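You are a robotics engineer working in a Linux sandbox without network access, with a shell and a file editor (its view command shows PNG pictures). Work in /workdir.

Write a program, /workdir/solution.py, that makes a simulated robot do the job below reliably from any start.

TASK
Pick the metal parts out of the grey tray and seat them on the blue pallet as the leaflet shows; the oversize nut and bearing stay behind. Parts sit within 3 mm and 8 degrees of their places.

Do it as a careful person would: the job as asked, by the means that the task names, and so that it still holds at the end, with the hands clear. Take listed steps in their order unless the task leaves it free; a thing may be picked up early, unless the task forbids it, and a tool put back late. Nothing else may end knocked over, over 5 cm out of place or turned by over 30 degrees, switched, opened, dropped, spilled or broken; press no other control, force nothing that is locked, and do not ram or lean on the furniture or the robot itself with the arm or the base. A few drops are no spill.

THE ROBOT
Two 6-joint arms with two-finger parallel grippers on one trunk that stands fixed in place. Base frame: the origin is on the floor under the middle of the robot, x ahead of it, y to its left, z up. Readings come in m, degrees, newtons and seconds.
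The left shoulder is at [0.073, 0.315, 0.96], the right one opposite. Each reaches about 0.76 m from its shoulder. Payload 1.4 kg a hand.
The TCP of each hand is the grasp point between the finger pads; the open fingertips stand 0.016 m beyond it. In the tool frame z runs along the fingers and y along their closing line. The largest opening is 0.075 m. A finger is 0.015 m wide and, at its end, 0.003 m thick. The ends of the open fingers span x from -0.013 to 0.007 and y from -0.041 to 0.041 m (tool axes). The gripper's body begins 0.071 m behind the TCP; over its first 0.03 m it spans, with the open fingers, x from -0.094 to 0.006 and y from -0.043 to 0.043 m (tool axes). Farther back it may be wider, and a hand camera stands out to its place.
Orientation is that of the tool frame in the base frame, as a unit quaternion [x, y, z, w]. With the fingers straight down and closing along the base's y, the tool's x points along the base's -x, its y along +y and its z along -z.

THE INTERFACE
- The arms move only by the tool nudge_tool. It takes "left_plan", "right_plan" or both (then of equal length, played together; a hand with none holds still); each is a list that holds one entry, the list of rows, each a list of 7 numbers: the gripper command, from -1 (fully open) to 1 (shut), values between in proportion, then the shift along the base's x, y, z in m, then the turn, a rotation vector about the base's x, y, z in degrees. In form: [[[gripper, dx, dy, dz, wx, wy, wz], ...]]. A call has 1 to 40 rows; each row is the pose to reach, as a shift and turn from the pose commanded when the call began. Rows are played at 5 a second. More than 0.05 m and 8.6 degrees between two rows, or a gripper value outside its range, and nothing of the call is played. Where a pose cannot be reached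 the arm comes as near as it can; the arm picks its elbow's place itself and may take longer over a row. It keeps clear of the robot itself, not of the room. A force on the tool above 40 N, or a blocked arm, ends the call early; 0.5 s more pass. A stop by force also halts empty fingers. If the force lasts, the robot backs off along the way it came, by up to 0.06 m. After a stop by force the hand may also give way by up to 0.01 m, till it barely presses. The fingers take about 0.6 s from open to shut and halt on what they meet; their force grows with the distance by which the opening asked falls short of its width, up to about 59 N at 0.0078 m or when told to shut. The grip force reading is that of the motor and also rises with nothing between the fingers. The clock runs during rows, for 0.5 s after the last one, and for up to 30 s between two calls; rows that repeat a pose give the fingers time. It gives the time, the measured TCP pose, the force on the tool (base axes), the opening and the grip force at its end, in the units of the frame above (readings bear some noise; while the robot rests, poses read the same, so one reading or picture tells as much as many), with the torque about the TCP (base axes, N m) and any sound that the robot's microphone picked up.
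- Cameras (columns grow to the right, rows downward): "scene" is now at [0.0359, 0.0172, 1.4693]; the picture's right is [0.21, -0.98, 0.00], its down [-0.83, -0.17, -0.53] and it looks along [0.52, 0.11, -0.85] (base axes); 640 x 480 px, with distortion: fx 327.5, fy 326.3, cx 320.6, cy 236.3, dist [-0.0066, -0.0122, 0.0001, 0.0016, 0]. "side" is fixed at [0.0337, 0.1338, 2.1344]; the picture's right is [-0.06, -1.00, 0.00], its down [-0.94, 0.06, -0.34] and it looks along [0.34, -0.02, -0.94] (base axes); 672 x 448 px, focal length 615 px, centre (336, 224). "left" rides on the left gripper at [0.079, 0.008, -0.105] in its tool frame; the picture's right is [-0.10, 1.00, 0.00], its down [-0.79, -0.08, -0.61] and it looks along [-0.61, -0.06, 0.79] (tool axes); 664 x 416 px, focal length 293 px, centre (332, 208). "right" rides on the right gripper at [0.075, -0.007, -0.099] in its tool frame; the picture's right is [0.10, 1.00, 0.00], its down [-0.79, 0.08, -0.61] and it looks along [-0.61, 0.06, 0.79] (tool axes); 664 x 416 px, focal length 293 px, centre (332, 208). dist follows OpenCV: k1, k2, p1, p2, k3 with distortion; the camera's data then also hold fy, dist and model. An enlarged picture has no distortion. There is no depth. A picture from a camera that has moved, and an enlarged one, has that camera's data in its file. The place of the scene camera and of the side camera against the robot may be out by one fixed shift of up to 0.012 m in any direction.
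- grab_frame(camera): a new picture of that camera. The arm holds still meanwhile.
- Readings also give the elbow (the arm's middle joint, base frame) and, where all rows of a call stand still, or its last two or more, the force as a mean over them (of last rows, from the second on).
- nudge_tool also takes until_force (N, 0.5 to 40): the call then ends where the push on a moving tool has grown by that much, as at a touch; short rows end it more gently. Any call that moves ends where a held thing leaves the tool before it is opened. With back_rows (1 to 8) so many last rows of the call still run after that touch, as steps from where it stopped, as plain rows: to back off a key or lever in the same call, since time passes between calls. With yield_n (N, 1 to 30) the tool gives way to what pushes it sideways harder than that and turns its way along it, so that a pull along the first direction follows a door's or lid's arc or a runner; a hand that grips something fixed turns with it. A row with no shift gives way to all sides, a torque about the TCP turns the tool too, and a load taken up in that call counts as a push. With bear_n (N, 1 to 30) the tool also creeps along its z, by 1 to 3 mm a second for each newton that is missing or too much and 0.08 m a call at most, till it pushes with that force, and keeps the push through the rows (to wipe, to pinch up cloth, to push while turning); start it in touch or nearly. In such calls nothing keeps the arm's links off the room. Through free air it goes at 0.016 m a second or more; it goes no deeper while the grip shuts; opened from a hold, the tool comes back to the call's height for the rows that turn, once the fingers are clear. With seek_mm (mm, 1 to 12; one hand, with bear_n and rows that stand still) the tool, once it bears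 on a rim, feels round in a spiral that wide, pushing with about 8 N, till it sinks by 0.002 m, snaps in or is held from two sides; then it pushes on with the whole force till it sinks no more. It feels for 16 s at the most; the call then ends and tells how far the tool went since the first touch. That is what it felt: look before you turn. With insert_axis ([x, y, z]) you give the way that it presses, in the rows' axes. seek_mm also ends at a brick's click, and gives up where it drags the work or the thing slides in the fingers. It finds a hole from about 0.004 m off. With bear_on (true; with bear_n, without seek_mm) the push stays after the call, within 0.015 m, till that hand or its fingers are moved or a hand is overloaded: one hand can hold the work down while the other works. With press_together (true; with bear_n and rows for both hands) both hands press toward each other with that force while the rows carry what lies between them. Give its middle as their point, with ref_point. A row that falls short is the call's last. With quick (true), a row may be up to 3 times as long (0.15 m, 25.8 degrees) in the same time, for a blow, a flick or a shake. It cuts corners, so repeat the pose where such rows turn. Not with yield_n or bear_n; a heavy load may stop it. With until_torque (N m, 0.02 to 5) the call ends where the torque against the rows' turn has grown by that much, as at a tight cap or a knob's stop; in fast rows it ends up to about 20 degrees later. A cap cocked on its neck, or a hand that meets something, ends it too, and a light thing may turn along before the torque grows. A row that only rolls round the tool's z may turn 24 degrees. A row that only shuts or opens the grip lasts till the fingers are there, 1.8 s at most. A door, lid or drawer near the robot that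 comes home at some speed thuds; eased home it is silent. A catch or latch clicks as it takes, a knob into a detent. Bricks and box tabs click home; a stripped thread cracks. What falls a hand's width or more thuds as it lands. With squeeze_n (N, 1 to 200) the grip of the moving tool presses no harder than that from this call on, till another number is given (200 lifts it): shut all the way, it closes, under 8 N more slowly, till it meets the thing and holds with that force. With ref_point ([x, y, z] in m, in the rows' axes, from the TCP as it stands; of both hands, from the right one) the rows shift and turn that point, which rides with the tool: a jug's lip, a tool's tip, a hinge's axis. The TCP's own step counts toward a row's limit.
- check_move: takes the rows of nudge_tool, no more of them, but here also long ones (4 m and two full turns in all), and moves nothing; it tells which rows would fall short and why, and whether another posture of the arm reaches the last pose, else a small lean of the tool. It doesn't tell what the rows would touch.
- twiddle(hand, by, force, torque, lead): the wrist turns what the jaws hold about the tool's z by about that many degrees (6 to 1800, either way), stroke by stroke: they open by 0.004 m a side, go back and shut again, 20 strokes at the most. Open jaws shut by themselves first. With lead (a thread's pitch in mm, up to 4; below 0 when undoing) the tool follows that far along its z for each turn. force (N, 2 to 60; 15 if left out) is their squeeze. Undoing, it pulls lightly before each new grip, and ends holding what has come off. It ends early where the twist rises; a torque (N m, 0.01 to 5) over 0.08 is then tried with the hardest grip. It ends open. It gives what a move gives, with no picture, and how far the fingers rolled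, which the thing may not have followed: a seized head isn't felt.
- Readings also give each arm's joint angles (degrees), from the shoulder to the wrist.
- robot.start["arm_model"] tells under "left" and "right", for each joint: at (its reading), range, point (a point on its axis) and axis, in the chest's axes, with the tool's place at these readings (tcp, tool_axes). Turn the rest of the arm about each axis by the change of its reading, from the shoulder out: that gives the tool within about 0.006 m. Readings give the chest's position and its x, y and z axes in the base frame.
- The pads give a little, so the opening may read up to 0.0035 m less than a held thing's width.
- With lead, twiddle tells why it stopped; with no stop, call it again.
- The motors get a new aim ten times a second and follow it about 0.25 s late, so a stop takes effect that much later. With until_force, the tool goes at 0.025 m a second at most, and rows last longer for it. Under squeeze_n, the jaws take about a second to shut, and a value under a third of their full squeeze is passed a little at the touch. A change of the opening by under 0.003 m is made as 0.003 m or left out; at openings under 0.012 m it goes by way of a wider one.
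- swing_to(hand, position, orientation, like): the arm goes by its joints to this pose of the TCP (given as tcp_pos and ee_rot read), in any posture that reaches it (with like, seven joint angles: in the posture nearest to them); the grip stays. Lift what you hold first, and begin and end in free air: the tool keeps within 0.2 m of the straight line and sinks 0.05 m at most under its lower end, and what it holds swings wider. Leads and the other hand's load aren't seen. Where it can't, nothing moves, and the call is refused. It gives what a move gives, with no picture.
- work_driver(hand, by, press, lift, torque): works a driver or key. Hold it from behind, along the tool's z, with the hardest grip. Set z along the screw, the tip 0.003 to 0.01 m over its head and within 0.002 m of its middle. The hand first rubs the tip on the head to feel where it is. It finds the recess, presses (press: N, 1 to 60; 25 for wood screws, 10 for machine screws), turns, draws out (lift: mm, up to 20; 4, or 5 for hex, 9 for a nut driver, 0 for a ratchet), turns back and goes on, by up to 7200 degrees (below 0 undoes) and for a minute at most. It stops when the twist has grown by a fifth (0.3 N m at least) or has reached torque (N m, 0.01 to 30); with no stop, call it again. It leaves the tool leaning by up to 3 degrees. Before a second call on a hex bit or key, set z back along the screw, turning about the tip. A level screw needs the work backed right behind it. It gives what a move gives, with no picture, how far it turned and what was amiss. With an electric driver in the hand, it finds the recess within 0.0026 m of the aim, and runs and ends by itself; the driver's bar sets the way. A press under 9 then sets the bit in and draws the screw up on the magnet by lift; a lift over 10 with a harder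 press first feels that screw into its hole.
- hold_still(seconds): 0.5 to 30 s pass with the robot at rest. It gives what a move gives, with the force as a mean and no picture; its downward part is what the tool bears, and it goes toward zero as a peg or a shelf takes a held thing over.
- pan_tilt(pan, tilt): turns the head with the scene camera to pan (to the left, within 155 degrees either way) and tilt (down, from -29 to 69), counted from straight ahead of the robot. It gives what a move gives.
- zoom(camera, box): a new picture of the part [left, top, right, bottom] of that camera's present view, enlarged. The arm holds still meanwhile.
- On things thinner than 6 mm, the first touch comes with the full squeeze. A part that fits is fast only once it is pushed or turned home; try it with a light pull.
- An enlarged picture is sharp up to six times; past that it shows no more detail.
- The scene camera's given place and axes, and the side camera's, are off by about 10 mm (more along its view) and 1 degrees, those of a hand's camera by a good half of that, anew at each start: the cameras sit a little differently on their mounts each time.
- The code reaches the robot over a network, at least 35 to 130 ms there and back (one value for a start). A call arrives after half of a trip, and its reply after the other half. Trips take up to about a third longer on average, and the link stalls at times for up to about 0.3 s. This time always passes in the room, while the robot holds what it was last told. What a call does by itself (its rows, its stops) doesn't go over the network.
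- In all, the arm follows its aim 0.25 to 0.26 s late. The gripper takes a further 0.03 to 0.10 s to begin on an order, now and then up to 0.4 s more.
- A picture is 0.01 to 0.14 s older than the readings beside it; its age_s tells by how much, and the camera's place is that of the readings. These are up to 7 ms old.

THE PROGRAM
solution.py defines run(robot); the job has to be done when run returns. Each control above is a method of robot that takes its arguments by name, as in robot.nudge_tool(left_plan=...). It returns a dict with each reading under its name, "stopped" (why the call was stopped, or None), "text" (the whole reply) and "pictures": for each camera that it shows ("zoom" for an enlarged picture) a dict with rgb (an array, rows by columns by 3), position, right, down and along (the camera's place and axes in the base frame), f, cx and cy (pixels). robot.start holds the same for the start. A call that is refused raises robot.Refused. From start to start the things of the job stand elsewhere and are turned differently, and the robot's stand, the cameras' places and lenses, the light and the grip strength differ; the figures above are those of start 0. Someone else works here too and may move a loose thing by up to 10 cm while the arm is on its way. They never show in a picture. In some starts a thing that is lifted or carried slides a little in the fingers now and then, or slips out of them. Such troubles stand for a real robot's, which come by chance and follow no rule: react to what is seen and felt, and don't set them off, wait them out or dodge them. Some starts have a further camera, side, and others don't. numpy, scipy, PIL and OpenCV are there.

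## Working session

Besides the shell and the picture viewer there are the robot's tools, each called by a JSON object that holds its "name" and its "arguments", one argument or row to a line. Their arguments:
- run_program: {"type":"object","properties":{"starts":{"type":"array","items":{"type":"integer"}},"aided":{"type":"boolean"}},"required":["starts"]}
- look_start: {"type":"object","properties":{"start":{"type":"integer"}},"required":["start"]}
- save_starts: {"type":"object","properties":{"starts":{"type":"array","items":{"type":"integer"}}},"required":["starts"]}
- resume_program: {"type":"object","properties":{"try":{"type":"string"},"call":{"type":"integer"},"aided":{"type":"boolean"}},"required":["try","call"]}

Start 0 reads:
time_s: 0.0
left_tcp_pos: [0.2065, 0.5195, 0.9646]
left_ee_rot: [-0.001, 1.0, 0.005, -0.003]
left_force: [0.1, 0.1, 0.3]
left_wrist_torque: [0.04, 0.0, 0.04]
left_gripper_width: 0.075
left_grasp_force: 0.0
left_joint angles: [-48.7, 4.0, 0.0, 104.0, 71.9, 90.6, -48.6]
left_elbow: [0.0861, 0.329, 1.2231]
right_tcp_pos: [0.2709, -0.0258, 0.9661]
right_ee_rot: [-0.003, 1.0, 0.005, -0.001]
right_force: [0.0, -0.4, 0.0]
right_wrist_torque: [0.01, 0.0, -0.02]
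right_gripper_width: 0.075
right_grasp_force: 0.0
right_joint angles: [46.9, 22.4, 0.0, 80.8, 76.4, 89.6, 46.6]
right_elbow: [0.1419, -0.212, 1.2042]
chest position: [0.0002, 0.0001, 0.96]
chest axes: [[1.0, -0.0002, 0.0], [0.0002, 1.0, 0.0], [0.0, 0.0, 1.0]]
head pan, tilt: [11.8, 57.7]
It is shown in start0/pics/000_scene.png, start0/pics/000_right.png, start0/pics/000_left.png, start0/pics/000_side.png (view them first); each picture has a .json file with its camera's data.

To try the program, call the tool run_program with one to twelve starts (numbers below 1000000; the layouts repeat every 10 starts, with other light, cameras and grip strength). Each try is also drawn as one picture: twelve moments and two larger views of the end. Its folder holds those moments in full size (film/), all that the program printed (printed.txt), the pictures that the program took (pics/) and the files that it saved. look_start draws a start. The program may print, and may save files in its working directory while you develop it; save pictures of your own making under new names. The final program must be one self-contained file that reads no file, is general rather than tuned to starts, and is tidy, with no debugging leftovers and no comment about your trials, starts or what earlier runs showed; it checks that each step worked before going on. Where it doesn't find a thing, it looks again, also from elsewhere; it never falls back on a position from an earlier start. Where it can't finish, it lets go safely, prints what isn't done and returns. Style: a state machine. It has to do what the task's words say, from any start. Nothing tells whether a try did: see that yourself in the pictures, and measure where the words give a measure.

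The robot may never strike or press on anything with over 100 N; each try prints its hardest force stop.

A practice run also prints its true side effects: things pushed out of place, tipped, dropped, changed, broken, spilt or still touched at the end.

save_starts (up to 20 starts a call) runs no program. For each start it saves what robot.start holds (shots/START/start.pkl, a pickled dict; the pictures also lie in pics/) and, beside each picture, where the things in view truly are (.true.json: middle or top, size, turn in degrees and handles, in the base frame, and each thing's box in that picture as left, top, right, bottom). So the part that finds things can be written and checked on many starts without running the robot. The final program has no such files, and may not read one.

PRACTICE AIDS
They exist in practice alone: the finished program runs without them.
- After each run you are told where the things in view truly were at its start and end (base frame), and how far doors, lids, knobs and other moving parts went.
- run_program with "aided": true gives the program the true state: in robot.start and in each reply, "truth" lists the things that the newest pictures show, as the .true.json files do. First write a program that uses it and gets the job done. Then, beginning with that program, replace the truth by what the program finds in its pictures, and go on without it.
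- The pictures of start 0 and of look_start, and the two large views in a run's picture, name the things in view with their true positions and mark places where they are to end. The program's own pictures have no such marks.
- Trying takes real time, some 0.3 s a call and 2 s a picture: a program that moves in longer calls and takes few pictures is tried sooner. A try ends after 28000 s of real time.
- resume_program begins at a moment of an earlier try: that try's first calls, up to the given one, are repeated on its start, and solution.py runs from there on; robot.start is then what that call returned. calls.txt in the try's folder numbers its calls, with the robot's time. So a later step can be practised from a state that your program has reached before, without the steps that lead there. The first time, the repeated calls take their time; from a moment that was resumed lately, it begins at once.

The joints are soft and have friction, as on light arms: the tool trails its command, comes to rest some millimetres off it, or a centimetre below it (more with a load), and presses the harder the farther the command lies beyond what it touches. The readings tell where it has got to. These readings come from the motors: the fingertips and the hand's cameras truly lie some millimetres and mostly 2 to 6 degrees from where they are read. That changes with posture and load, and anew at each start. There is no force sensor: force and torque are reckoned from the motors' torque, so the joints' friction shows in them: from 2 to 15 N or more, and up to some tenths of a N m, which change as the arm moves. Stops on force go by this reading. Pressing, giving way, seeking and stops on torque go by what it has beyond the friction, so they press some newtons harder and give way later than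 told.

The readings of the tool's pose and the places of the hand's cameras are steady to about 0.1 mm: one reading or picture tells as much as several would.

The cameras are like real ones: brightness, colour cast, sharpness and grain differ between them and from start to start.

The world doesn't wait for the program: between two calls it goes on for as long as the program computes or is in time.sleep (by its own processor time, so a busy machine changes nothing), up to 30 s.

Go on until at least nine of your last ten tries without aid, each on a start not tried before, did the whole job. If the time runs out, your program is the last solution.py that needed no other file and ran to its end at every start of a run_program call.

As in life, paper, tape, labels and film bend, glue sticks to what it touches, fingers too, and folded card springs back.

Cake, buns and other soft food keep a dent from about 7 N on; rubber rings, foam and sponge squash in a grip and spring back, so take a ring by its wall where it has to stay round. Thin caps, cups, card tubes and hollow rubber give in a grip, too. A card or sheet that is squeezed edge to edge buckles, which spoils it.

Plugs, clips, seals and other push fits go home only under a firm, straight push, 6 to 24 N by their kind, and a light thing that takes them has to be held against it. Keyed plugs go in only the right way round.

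```bash
cd /workdir; ls -laR . | head -50; for f in start0/pics/*.json; do echo $f; cat $f; echo; done; nproc; free -g; python3 -c "import cv2, scipy, numpy; print(cv2.__version__, scipy.__version__, numpy.__version__)"
```

```text
.:
total 16
drwxr-xr-x  4 agent agent 4096 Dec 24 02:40 .
drwxr-xr-x 22 root  root  4096 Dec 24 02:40 ..
drwxr-xr-x  2 agent agent 4096 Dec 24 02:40 pics
drwxr-xr-x  3 agent agent 4096 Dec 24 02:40 start0

./pics:
total 8
drwxr-xr-x 2 agent agent 4096 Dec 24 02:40 .
drwxr-xr-x 4 agent agent 4096 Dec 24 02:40 ..

./start0:
total 12
drwxr-xr-x 3 agent agent 4096 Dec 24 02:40 .
drwxr-xr-x 4 agent agent 4096 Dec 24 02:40 ..
drwxr-xr-x 2 agent agent 4096 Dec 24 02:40 pics

./start0/pics:
total 1572
drwxr-xr-x 2 agent agent   4096 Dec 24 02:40 .
drwxr-xr-x 3 agent agent   4096 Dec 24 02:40 ..
-rw-r--r-- 1 agent agent    195 Jan  1  1970 000_left.json
-rw-r--r-- 1 agent agent 438471 Jan  1  1970 000_left.png
-rw-r--r-- 1 agent agent    196 Jan  1  1970 000_right.json
-rw-r--r-- 1 agent agent 351265 Jan  1  1970 000_right.png
-rw-r--r-- 1 agent agent    277 Jan  1  1970 000_scene.json
-rw-r--r-- 1 agent agent 386610 Jan  1  1970 000_scene.png
-rw-r--r-- 1 agent agent    198 Jan  1  1970 000_side.json
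-rw-r--r-- 1 agent agent 397366 Jan  1  1970 000_side.png
start0/pics/000_left.json
{"position": [0.1287, 0.5263, 1.0693], "right": [0.0968, 0.9953, 0.0084], "down": [0.792, -0.082, 0.605], "along": [0.6029, -0.052, -0.7961], "f": 293.2, "cx": 332.0, "cy": 208.0, "age_s": 0.033}
start0/pics/000_right.json
{"position": [0.1955, -0.035, 1.0653], "right": [-0.1021, 0.9947, 0.0111], "down": [0.7882, 0.0741, 0.611], "along": [0.607, 0.0711, -0.7915], "f": 293.2, "cx": 332.0, "cy": 208.0, "age_s": 0.026}
start0/pics/000_scene.json
{"position": [0.0359, 0.0172, 1.4693], "right": [0.2051, -0.9787, 0.0], "down": [-0.8277, -0.1734, -0.5337], "along": [0.5224, 0.1095, -0.8456], "f": 327.5, "cx": 320.6, "cy": 236.3, "fy": 326.3, "dist": [-0.0066, -0.0122, 0.0001, 0.0016, 0], "model": "radial", "age_s": 0.038}
start0/pics/000_side.json
{"position": [0.0337, 0.1338, 2.1344], "right": [-0.0609, -0.9981, 0.0], "down": [-0.9371, 0.0572, -0.3444], "along": [0.3438, -0.021, -0.9388], "f": 615.4, "cx": 336.0, "cy": 224.0, "age_s": 0.041}
2
               total        used        free      shared  buff/cache   available
Mem:               3           0           3           0           0           3
Swap:              0           0           0
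4.12.0 1.16.1 2.3.5
```

View /workdir/start0/pics/000_scene.png

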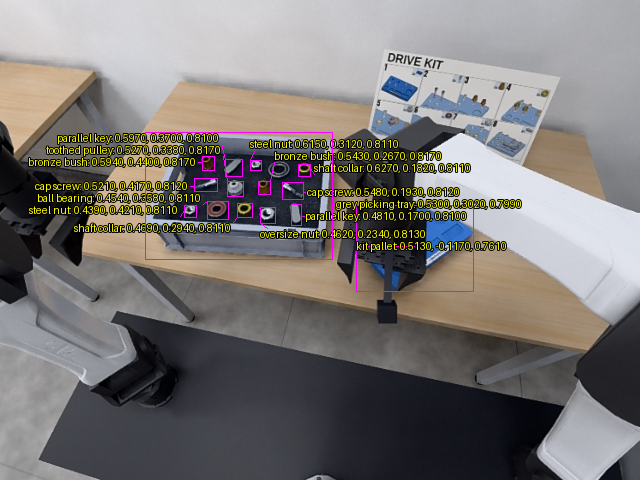

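View /workdir/start0/pics/000_right.png

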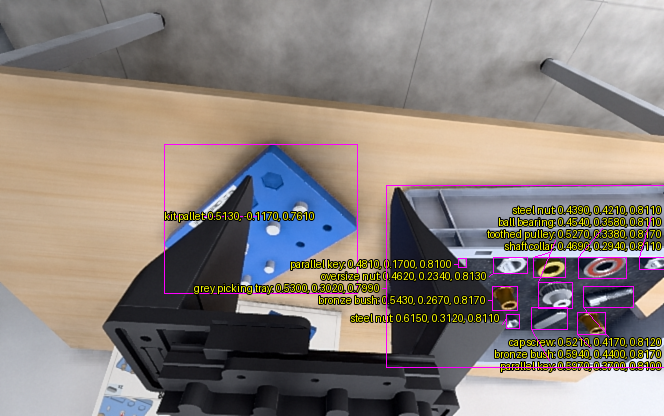

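View /workdir/start0/pics/000_left.png

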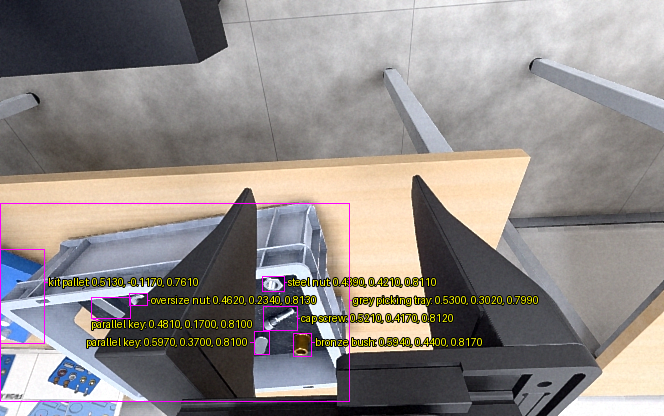

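View /workdir/start0/pics/000_side.png

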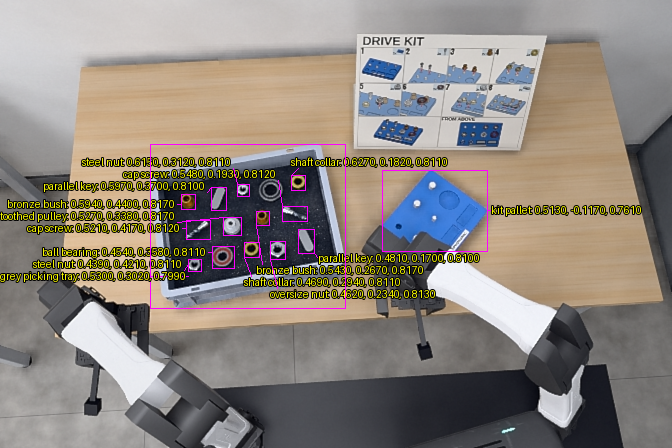

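{"name": "save_starts", "arguments": {
  "starts": [0,1,2,3,4,5,6,7,8,9,10,11,12,13,14,15,16,17,18,19]
}}

```text
shots/0: start.pkl, pics/000_scene.true.json, pics/000_right.true.json, pics/000_left.true.json, pics/000_side.true.json
shots/1: start.pkl, pics/000_scene.true.json, pics/000_right.true.json, pics/000_left.true.json, pics/000_side.true.json
shots/2: start.pkl, pics/000_scene.true.json, pics/000_right.true.json, pics/000_left.true.json, pics/000_side.true.json
shots/3: start.pkl, pics/000_scene.true.json, pics/000_right.true.json, pics/000_left.true.json, pics/000_side.true.json
shots/4: start.pkl, pics/000_scene.true.json, pics/000_right.true.json, pics/000_left.true.json, pics/000_side.true.json
shots/5: start.pkl, pics/000_scene.true.json, pics/000_right.true.json, pics/000_left.true.json, pics/000_side.true.json
shots/6: start.pkl, pics/000_scene.true.json, pics/000_right.true.json, pics/000_left.true.json, pics/000_side.true.json
shots/7: start.pkl, pics/000_scene.true.json, pics/000_right.true.json, pics/000_left.true.json, pics/000_side.true.json
shots/8: start.pkl, pics/000_scene.true.json, pics/000_right.true.json, pics/000_left.true.json, pics/000_side.true.json
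shots/9: start.pkl, pics/000_scene.true.json, pics/000_right.true.json, pics/000_left.true.json, pics/000_side.true.json
shots/10: start.pkl, pics/000_scene.true.json, pics/000_right.true.json, pics/000_left.true.json, pics/000_side.true.json
shots/11: start.pkl, pics/000_scene.true.json, pics/000_right.true.json, pics/000_left.true.json, pics/000_side.true.json
shots/12: start.pkl, pics/000_scene.true.json, pics/000_right.true.json, pics/000_left.true.json, pics/000_side.true.json
shots/13: start.pkl, pics/000_scene.true.json, pics/000_right.true.json, pics/000_left.true.json, pics/000_side.true.json
shots/14: start.pkl, pics/000_scene.true.json, pics/000_right.true.json, pics/000_left.true.json, pics/000_side.true.json
shots/15: start.pkl, pics/000_scene.true.json, pics/000_right.true.json, pics/000_left.true.json, pics/000_side.true.json
shots/16: start.pkl, pics/000_scene.true.json, pics/000_right.true.json, pics/000_left.true.json, pics/000_side.true.json
shots/17: start.pkl, pics/000_scene.true.json, pics/000_right.true.json, pics/000_left.true.json, pics/000_side.true.json
shots/18: start.pkl, pics/000_scene.true.json, pics/000_right.true.json, pics/000_left.true.json, pics/000_side.true.json
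shots/19: start.pkl, pics/000_scene.true.json, pics/000_right.true.json, pics/000_left.true.json, pics/000_side.true.json
```

{"name": "look_start", "arguments": {
  "start": 1
}}

```text
time_s: 0.0
left_tcp_pos: [0.2701, 0.4534, 0.9638]
left_ee_rot: [-0.003, 1.0, 0.005, -0.003]
left_force: [1.0, -0.4, 0.6]
left_wrist_torque: [0.04, 0.0, -0.01]
left_gripper_width: 0.075
left_grasp_force: 0.0
left_joint angles: [-30.8, 5.5, 0.0, 102.6, 71.8, 90.7, -30.5]
left_elbow: [0.0991, 0.3231, 1.2232]
right_tcp_pos: [0.3949, -0.3003, 0.9674]
right_ee_rot: [-0.005, 1.0, -0.004, -0.004]
right_force: [-0.2, 0.1, -0.6]
right_wrist_torque: [-0.02, 0.01, -0.01]
right_gripper_width: 0.075
right_grasp_force: 0.2
right_joint angles: [0.2, 24.2, 0.0, 78.0, 78.1, 90.4, -0.3]
right_elbow: [0.1879, -0.3, 1.201]
chest position: [-0.0001, 0.0001, 0.96]
chest axes: [[1.0, 0.0, 0.0], [0.0, 1.0, 0.0], [0.0, 0.0, 1.0]]
head pan, tilt: [-10.8, 60.1]
pictures: runs/002_start1/pics/000_scene.png, runs/002_start1/pics/000_right.png, runs/002_start1/pics/000_left.png, runs/002_start1/pics/000_side.png
```

```bash
cd /workdir; ls -R shots/0 runs; cat shots/0/pics/000_side.true.json; echo; python3 -c "
import pickle
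d=pickle.load(open('shots/0/start.pkl','rb'))
for k,v in d.items():
    if k=='pictures':
        for c,p in v.items(): print(c,{a:(b if a!='rgb' else b.shape) for a,b in p.items()})
    else: print(k,':',v)
"
```

```text
runs:
002_start1

runs/002_start1:
pics

runs/002_start1/pics:
000_left.json
000_left.png
000_right.json
000_right.png
000_scene.json
000_scene.png
000_side.json
000_side.png

shots/0:
pics
start.pkl

shots/0/pics:
000_left.json
000_left.png
000_left.true.json
000_right.json
000_right.png
000_right.true.json
000_scene.json
000_scene.png
000_scene.true.json
000_side.json
000_side.png
000_side.true.json
{"time_s": 0.0, "things": [{"name": "kit pallet", "centre": [0.513, -0.117, 0.761], "size": [0.26, 0.172, 0.043], "yaw": -43.0, "tilt": 0, "foot_top_z": [0.74, 0.783], "box": [382, 170, 487, 251]}, {"name": "cap screw", "centre": [0.521, 0.417, 0.812], "size": [0.018, 0.018, 0.057], "yaw": 16.0, "tilt": 86, "foot_top_z": [0.8, 0.825], "box": [186, 220, 210, 239]}, {"name": "cap screw", "centre": [0.548, 0.193, 0.812], "size": [0.018, 0.018, 0.057], "yaw": -7.0, "tilt": 86, "foot_top_z": [0.8, 0.825], "box": [282, 206, 307, 221]}, {"name": "bronze bush", "centre": [0.594, 0.44, 0.817], "size": [0.03, 0.03, 0.025], "yaw": -82.0, "tilt": 0, "foot_top_z": [0.804, 0.829], "box": [181, 194, 195, 209]}, {"name": "bronze bush", "centre": [0.543, 0.267, 0.817], "size": [0.03, 0.03, 0.025], "yaw": -82.0, "tilt": 0, "foot_top_z": [0.804, 0.829], "box": [256, 211, 269, 225]}, {"name": "shaft collar", "centre": [0.627, 0.182, 0.811], "size": [0.032, 0.032, 0.014], "yaw": 118.0, "tilt": 0, "foot_top_z": [0.804, 0.818], "box": [291, 175, 305, 190]}, {"name": "shaft collar", "centre": [0.469, 0.294, 0.811], "size": [0.032, 0.032, 0.014], "yaw": -7.0, "tilt": 0, "foot_top_z":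 [0.804, 0.818], "box": [244, 242, 259, 257]}, {"name": "toothed pulley", "centre": [0.527, 0.338, 0.817], "size": [0.038, 0.038, 0.026], "yaw": -82.0, "tilt": 0, "foot_top_z": [0.804, 0.83], "box": [223, 217, 241, 235]}, {"name": "ball bearing", "centre": [0.454, 0.358, 0.811], "size": [0.047, 0.047, 0.014], "yaw": -82.0, "tilt": 0, "foot_top_z": [0.804, 0.818], "box": [212, 246, 234, 268]}, {"name": "steel nut", "centre": [0.615, 0.312, 0.811], "size": [0.028, 0.024, 0.013], "yaw": -68.0, "tilt": 0, "foot_top_z": [0.804, 0.817], "box": [237, 184, 249, 196]}, {"name": "steel nut", "centre": [0.439, 0.421, 0.811], "size": [0.028, 0.024, 0.013], "yaw": -41.0, "tilt": 0, "foot_top_z": [0.804, 0.817], "box": [188, 259, 201, 271]}, {"name": "parallel key", "centre": [0.597, 0.37, 0.81], "size": [0.056, 0.02, 0.012], "yaw": -20.0, "tilt": 0, "foot_top_z": [0.804, 0.816], "box": [211, 187, 226, 210]}, {"name": "parallel key", "centre": [0.481, 0.17, 0.81], "size": [0.056, 0.02, 0.012], "yaw": 22.0, "tilt": 0, "foot_top_z": [0.804, 0.816], "box": [298, 229, 314, 253]}, {"name": "oversize nut", "centre": [0.462, 0.234, 0.813], "size": [0.037, 0.032, 0.018], "yaw": -62.0, "tilt": 0, "foot_top_z": [0.804, 0.822], "box": [270, 241, 285, 259]}, {"name": "grey picking tray", "centre": [0.53, 0.302, 0.799], "size": [0.298, 0.398, 0.118], "yaw": 8.0, "tilt": 0, "foot_top_z": [0.74, 0.857], "handles": [[0.556, 0.112, 0.841], [0.504, 0.492, 0.841]], "box": [150, 144, 345, 308]}]}
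stopped : None
text : time_s: 0.0
left_tcp_pos: [0.2065, 0.5195, 0.9646]
left_ee_rot: [-0.001, 1.0, 0.005, -0.003]
left_force: [0.1, 0.1, 0.3]
left_wrist_torque: [0.04, 0.0, 0.04]
left_gripper_width: 0.075
left_grasp_force: 0.0
left_joint angles: [-48.7, 4.0, 0.0, 104.0, 71.9, 90.6, -48.6]
left_elbow: [0.0861, 0.329, 1.2231]
right_tcp_pos: [0.2709, -0.0258, 0.9661]
right_ee_rot: [-0.003, 1.0, 0.005, -0.001]
right_force: [0.0, -0.4, 0.0]
right_wrist_torque: [0.01, 0.0, -0.02]
right_gripper_width: 0.075
right_grasp_force: 0.0
right_joint angles: [46.9, 22.4, 0.0, 80.8, 76.4, 89.6, 46.6]
right_elbow: [0.1419, -0.212, 1.2042]
chest position: [0.0002, 0.0001, 0.96]
chest axes: [[1.0, -0.0002, 0.0], [0.0002, 1.0, 0.0], [0.0, 0.0, 1.0]]
head pan, tilt: [11.8, 57.7]
time_s : 0.0
left_tcp_pos : [0.2065, 0.5195, 0.9646]
left_ee_rot : [-0.001, 1.0, 0.005, -0.003]
left_force : [0.1, 0.1, 0.3]
left_wrist_torque : [0.04, 0.0, 0.04]
left_gripper_width : 0.075
left_grasp_force : 0.0
left_joint angles : [-48.7, 4.0, 0.0, 104.0, 71.9, 90.6, -48.6]
left_elbow : [0.0861, 0.329, 1.2231]
right_tcp_pos : [0.2709, -0.0258, 0.9661]
right_ee_rot : [-0.003, 1.0, 0.005, -0.001]
right_force : [0.0, -0.4, 0.0]
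right_wrist_torque : [0.01, 0.0, -0.02]
right_gripper_width : 0.075
right_grasp_force : 0.0
right_joint angles : [46.9, 22.4, 0.0, 80.8, 76.4, 89.6, 46.6]
right_elbow : [0.1419, -0.212, 1.2042]
chest position : [0.0002, 0.0001, 0.96]
chest axes : [[1.0, -0.0002, 0.0], [0.0002, 1.0, 0.0], [0.0, 0.0, 1.0]]
head pan, tilt : [11.8, 57.7]
scene {'position': array([0.0359, 0.0172, 1.4693]), 'right': array([ 0.2051, -0.9787,  0.    ]), 'down': array([-0.8277, -0.1734, -0.5337]), 'along': array([ 0.5224,  0.1095, -0.8456]), 'f': 327.5, 'cx': 320.6, 'cy': 236.3, 'fy': 326.3, 'dist': array([-0.0066, -0.0122,  0.0001,  0.0016,  0.    ]), 'model': 'radial', 'age_s': 0.038, 'rgb': (480, 640, 3)}
right {'position': array([ 0.1955, -0.035 ,  1.0653]), 'right': array([-0.1021,  0.9947,  0.0111]), 'down': array([0.7882, 0.0741, 0.611 ]), 'along': array([ 0.607 ,  0.0711, -0.7915]), 'f': 293.2, 'cx': 332.0, 'cy': 208.0, 'age_s': 0.026, 'rgb': (416, 664, 3)}
left {'position': array([0.1287, 0.5263, 1.0693]), 'right': array([0.0968, 0.9953, 0.0084]), 'down': array([ 0.792, -0.082,  0.605]), 'along': array([ 0.6029, -0.052 , -0.7961]), 'f': 293.2, 'cx': 332.0, 'cy': 208.0, 'age_s': 0.033, 'rgb': (416, 664, 3)}
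side {'position': array([0.0337, 0.1338, 2.1344]), 'right': array([-0.0609, -0.9981,  0.    ]), 'down': array([-0.9371,  0.0572, -0.3444]), 'along': array([ 0.3438, -0.021 , -0.9388]), 'f': 615.4, 'cx': 336.0, 'cy': 224.0, 'age_s': 0.041, 'rgb': (448, 672, 3)}
arm_model : {'left': {'at': [-48.71, 4.02, 0.0, 103.98, 71.88, 90.61, -48.58], 'range': [[-148.0, 173.0], [-88.0, 118.0], [0.0, 0.0], [2.0, 175.0], [-88.0, 88.0], [2.0, 178.0], [-118.0, 118.0]], 'point': [[0.06, 0.3, -0.0409], [0.0732, 0.315, 0.0], [0.0732, 0.315, 0.0], [0.0854, 0.3289, 0.2633], [0.2514, 0.518, 0.2447], [0.2776, 0.5478, 0.1708], [0.2513, 0.5184, 0.1354]], 'axis': [[0.0, 0.0, -1.0], [-0.7514, 0.6598, 0.0], [0.0, 0.0, 0.0], [-0.7514, 0.6598, 0.0], [-0.7514, 0.6598, 0.0], [0.6598, 0.7514, 0.002], [0.0067, -0.0086, 0.9999]], 'slides': [False, False, False, False, False, False, False], 'tcp': [0.2064, 0.5194, 0.0047], 'tool_axes': [[-1.0, -0.0024, 0.0067], [-0.0023, 1.0, 0.0086], [-0.0067, 0.0086, -0.9999]]}, 'right': {'at': [46.94, 22.43, 0.0, 80.8, 76.4, 89.56, 46.59], 'range': [[-148.0, 173.0], [-88.0, 118.0], [0.0, 0.0], [2.0, 175.0], [-88.0, 88.0], [2.0, 178.0], [-118.0, 118.0]], 'point': [[0.06, -0.3, -0.0409], [0.0736, -0.2854, 0.0], [0.0736, -0.2854, 0.0], [0.1424, -0.2118, 0.244], [0.3147, -0.0275, 0.2463], [0.342, 0.0017, 0.1726], [0.315, -0.0268, 0.137]], 'axis': [[0.0, 0.0, 1.0], [-0.7306, 0.6828, 0.0], [0.0, 0.0, 0.0], [-0.7306, 0.6828, 0.0], [-0.7306, 0.6828, 0.0], [-0.6828, -0.7306, -0.0064], [-0.0012, 0.0099, -1.0]], 'slides': [False, False, False, False, False, False, False], 'tcp': [0.2708, -0.0258, 0.0061], 'tool_axes': [[-1.0, -0.006, 0.0011], [-0.006, 0.9999, 0.0099], [-0.0012, 0.0099, -1.0]]}}
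```

View /workdir/runs/002_start1/pics/000_scene.png

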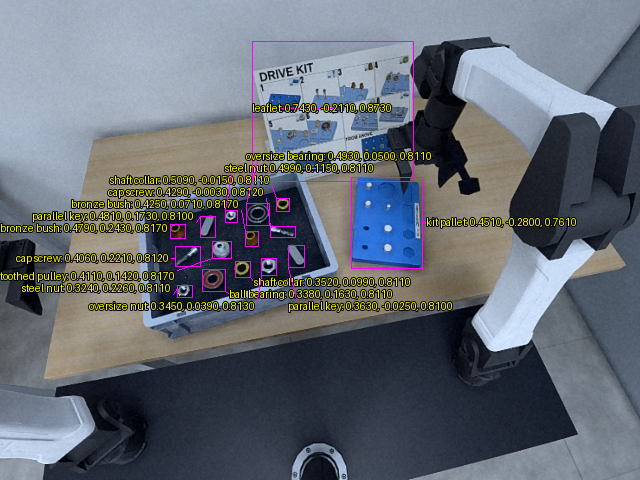

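```bash
cd /workdir; cat > /tmp/a.py <<'E'
import pickle,json,glob,numpy as np,cv2
ims=[];ims2=[]
for s in range(20):
    d=pickle.load(open(f'shots/{s}/start.pkl','rb'))
    T={}
    for f in glob.glob(f'shots/{s}/pics/*.true.json'):
        for t in json.load(open(f))['things']:
            T[(t['name'],tuple(t['centre']))]=t
    print('start',s,list(d['pictures']),d['left_tcp_pos'],d['right_tcp_pos'],d['head pan, tilt'],d['chest position'], d['left_gripper_width'])
    tray=[t for t in T.values() if 'tray' in t['name']][0]
    for t in sorted(T.values(),key=lambda t:t['name']):
        if t['name'] in('kit pallet','grey picking tray','leaflet') or s<10:
            a=np.radians(tray['yaw']);v=np.array(t['centre'])-tray['centre']
            print('   ',t['name'],t['centre'],t['size'],t['yaw'],t['tilt'],t['foot_top_z'],'rel',np.round([v[0]*np.cos(a)+v[1]*np.sin(a),-v[0]*np.sin(a)+v[1]*np.cos(a)],3))
    ims.append(d['pictures']['scene']['rgb'][:,:,::-1])
    ims2.append(d['pictures']['side']['rgb'][:,:,::-1])
for k in range(0,12,6):
    cv2.imwrite(f'/tmp/m{k}.png',np.vstack([np.hstack(ims[k+i:k+i+3]) for i in (0,3)]))
    cv2.imwrite(f'/tmp/s{k}.png',np.vstack([np.hstack(ims2[k+i:k+i+3]) for i in (0,3)]))
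E
python3 /tmp/a.py
```

```text
start 0 ['scene', 'right', 'left', 'side'] [0.2065, 0.5195, 0.9646] [0.2709, -0.0258, 0.9661] [11.8, 57.7] [0.0002, 0.0001, 0.96] 0.075
    ball bearing [0.454, 0.358, 0.811] [0.047, 0.047, 0.014] -82.0 0 [0.804, 0.818] rel [-0.067  0.066]
    bronze bush [0.594, 0.44, 0.817] [0.03, 0.03, 0.025] -82.0 0 [0.804, 0.829] rel [0.083 0.128]
    bronze bush [0.543, 0.267, 0.817] [0.03, 0.03, 0.025] -82.0 0 [0.804, 0.829] rel [ 0.008 -0.036]
    cap screw [0.521, 0.417, 0.812] [0.018, 0.018, 0.057] 16.0 86 [0.8, 0.825] rel [0.007 0.115]
    cap screw [0.548, 0.193, 0.812] [0.018, 0.018, 0.057] -7.0 86 [0.8, 0.825] rel [ 0.003 -0.11 ]
    grey picking tray [0.53, 0.302, 0.799] [0.298, 0.398, 0.118] 8.0 0 [0.74, 0.857] rel [0. 0.]
    kit pallet [0.513, -0.117, 0.761] [0.26, 0.172, 0.043] -43.0 0 [0.74, 0.783] rel [-0.075 -0.413]
    oversize nut [0.462, 0.234, 0.813] [0.037, 0.032, 0.018] -62.0 0 [0.804, 0.822] rel [-0.077 -0.058]
    parallel key [0.597, 0.37, 0.81] [0.056, 0.02, 0.012] -20.0 0 [0.804, 0.816] rel [0.076 0.058]
    parallel key [0.481, 0.17, 0.81] [0.056, 0.02, 0.012] 22.0 0 [0.804, 0.816] rel [-0.067 -0.124]
    shaft collar [0.627, 0.182, 0.811] [0.032, 0.032, 0.014] 118.0 0 [0.804, 0.818] rel [ 0.079 -0.132]
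    shaft collar [0.469, 0.294, 0.811] [0.032, 0.032, 0.014] -7.0 0 [0.804, 0.818] rel [-0.062  0.001]
    steel nut [0.615, 0.312, 0.811] [0.028, 0.024, 0.013] -68.0 0 [0.804, 0.817] rel [ 0.086 -0.002]
    steel nut [0.439, 0.421, 0.811] [0.028, 0.024, 0.013] -41.0 0 [0.804, 0.817] rel [-0.074  0.131]
    toothed pulley [0.527, 0.338, 0.817] [0.038, 0.038, 0.026] -82.0 0 [0.804, 0.83] rel [0.002 0.036]
start 1 ['scene', 'right', 'left', 'side'] [0.2701, 0.4534, 0.9638] [0.3949, -0.3003, 0.9674] [-10.8, 60.1] [-0.0001, 0.0001, 0.96] 0.075Traceback (most recent call last):
  File "/tmp/a.py", line 10, in <module>
    tray=[t for t in T.values() if 'tray' in t['name']][0]
         ~~~~~~~~~~~~~~~~~~~~~~~~~~~~~~~~~~~~~~~~~~~~~~^^^
IndexError: list index out of range
```

View /tmp/m0.png

```text
The path /tmp/m0.png does not exist. Please provide a valid path.
```

View /tmp/m6.png

```text
The path /tmp/m6.png does not exist. Please provide a valid path.
```

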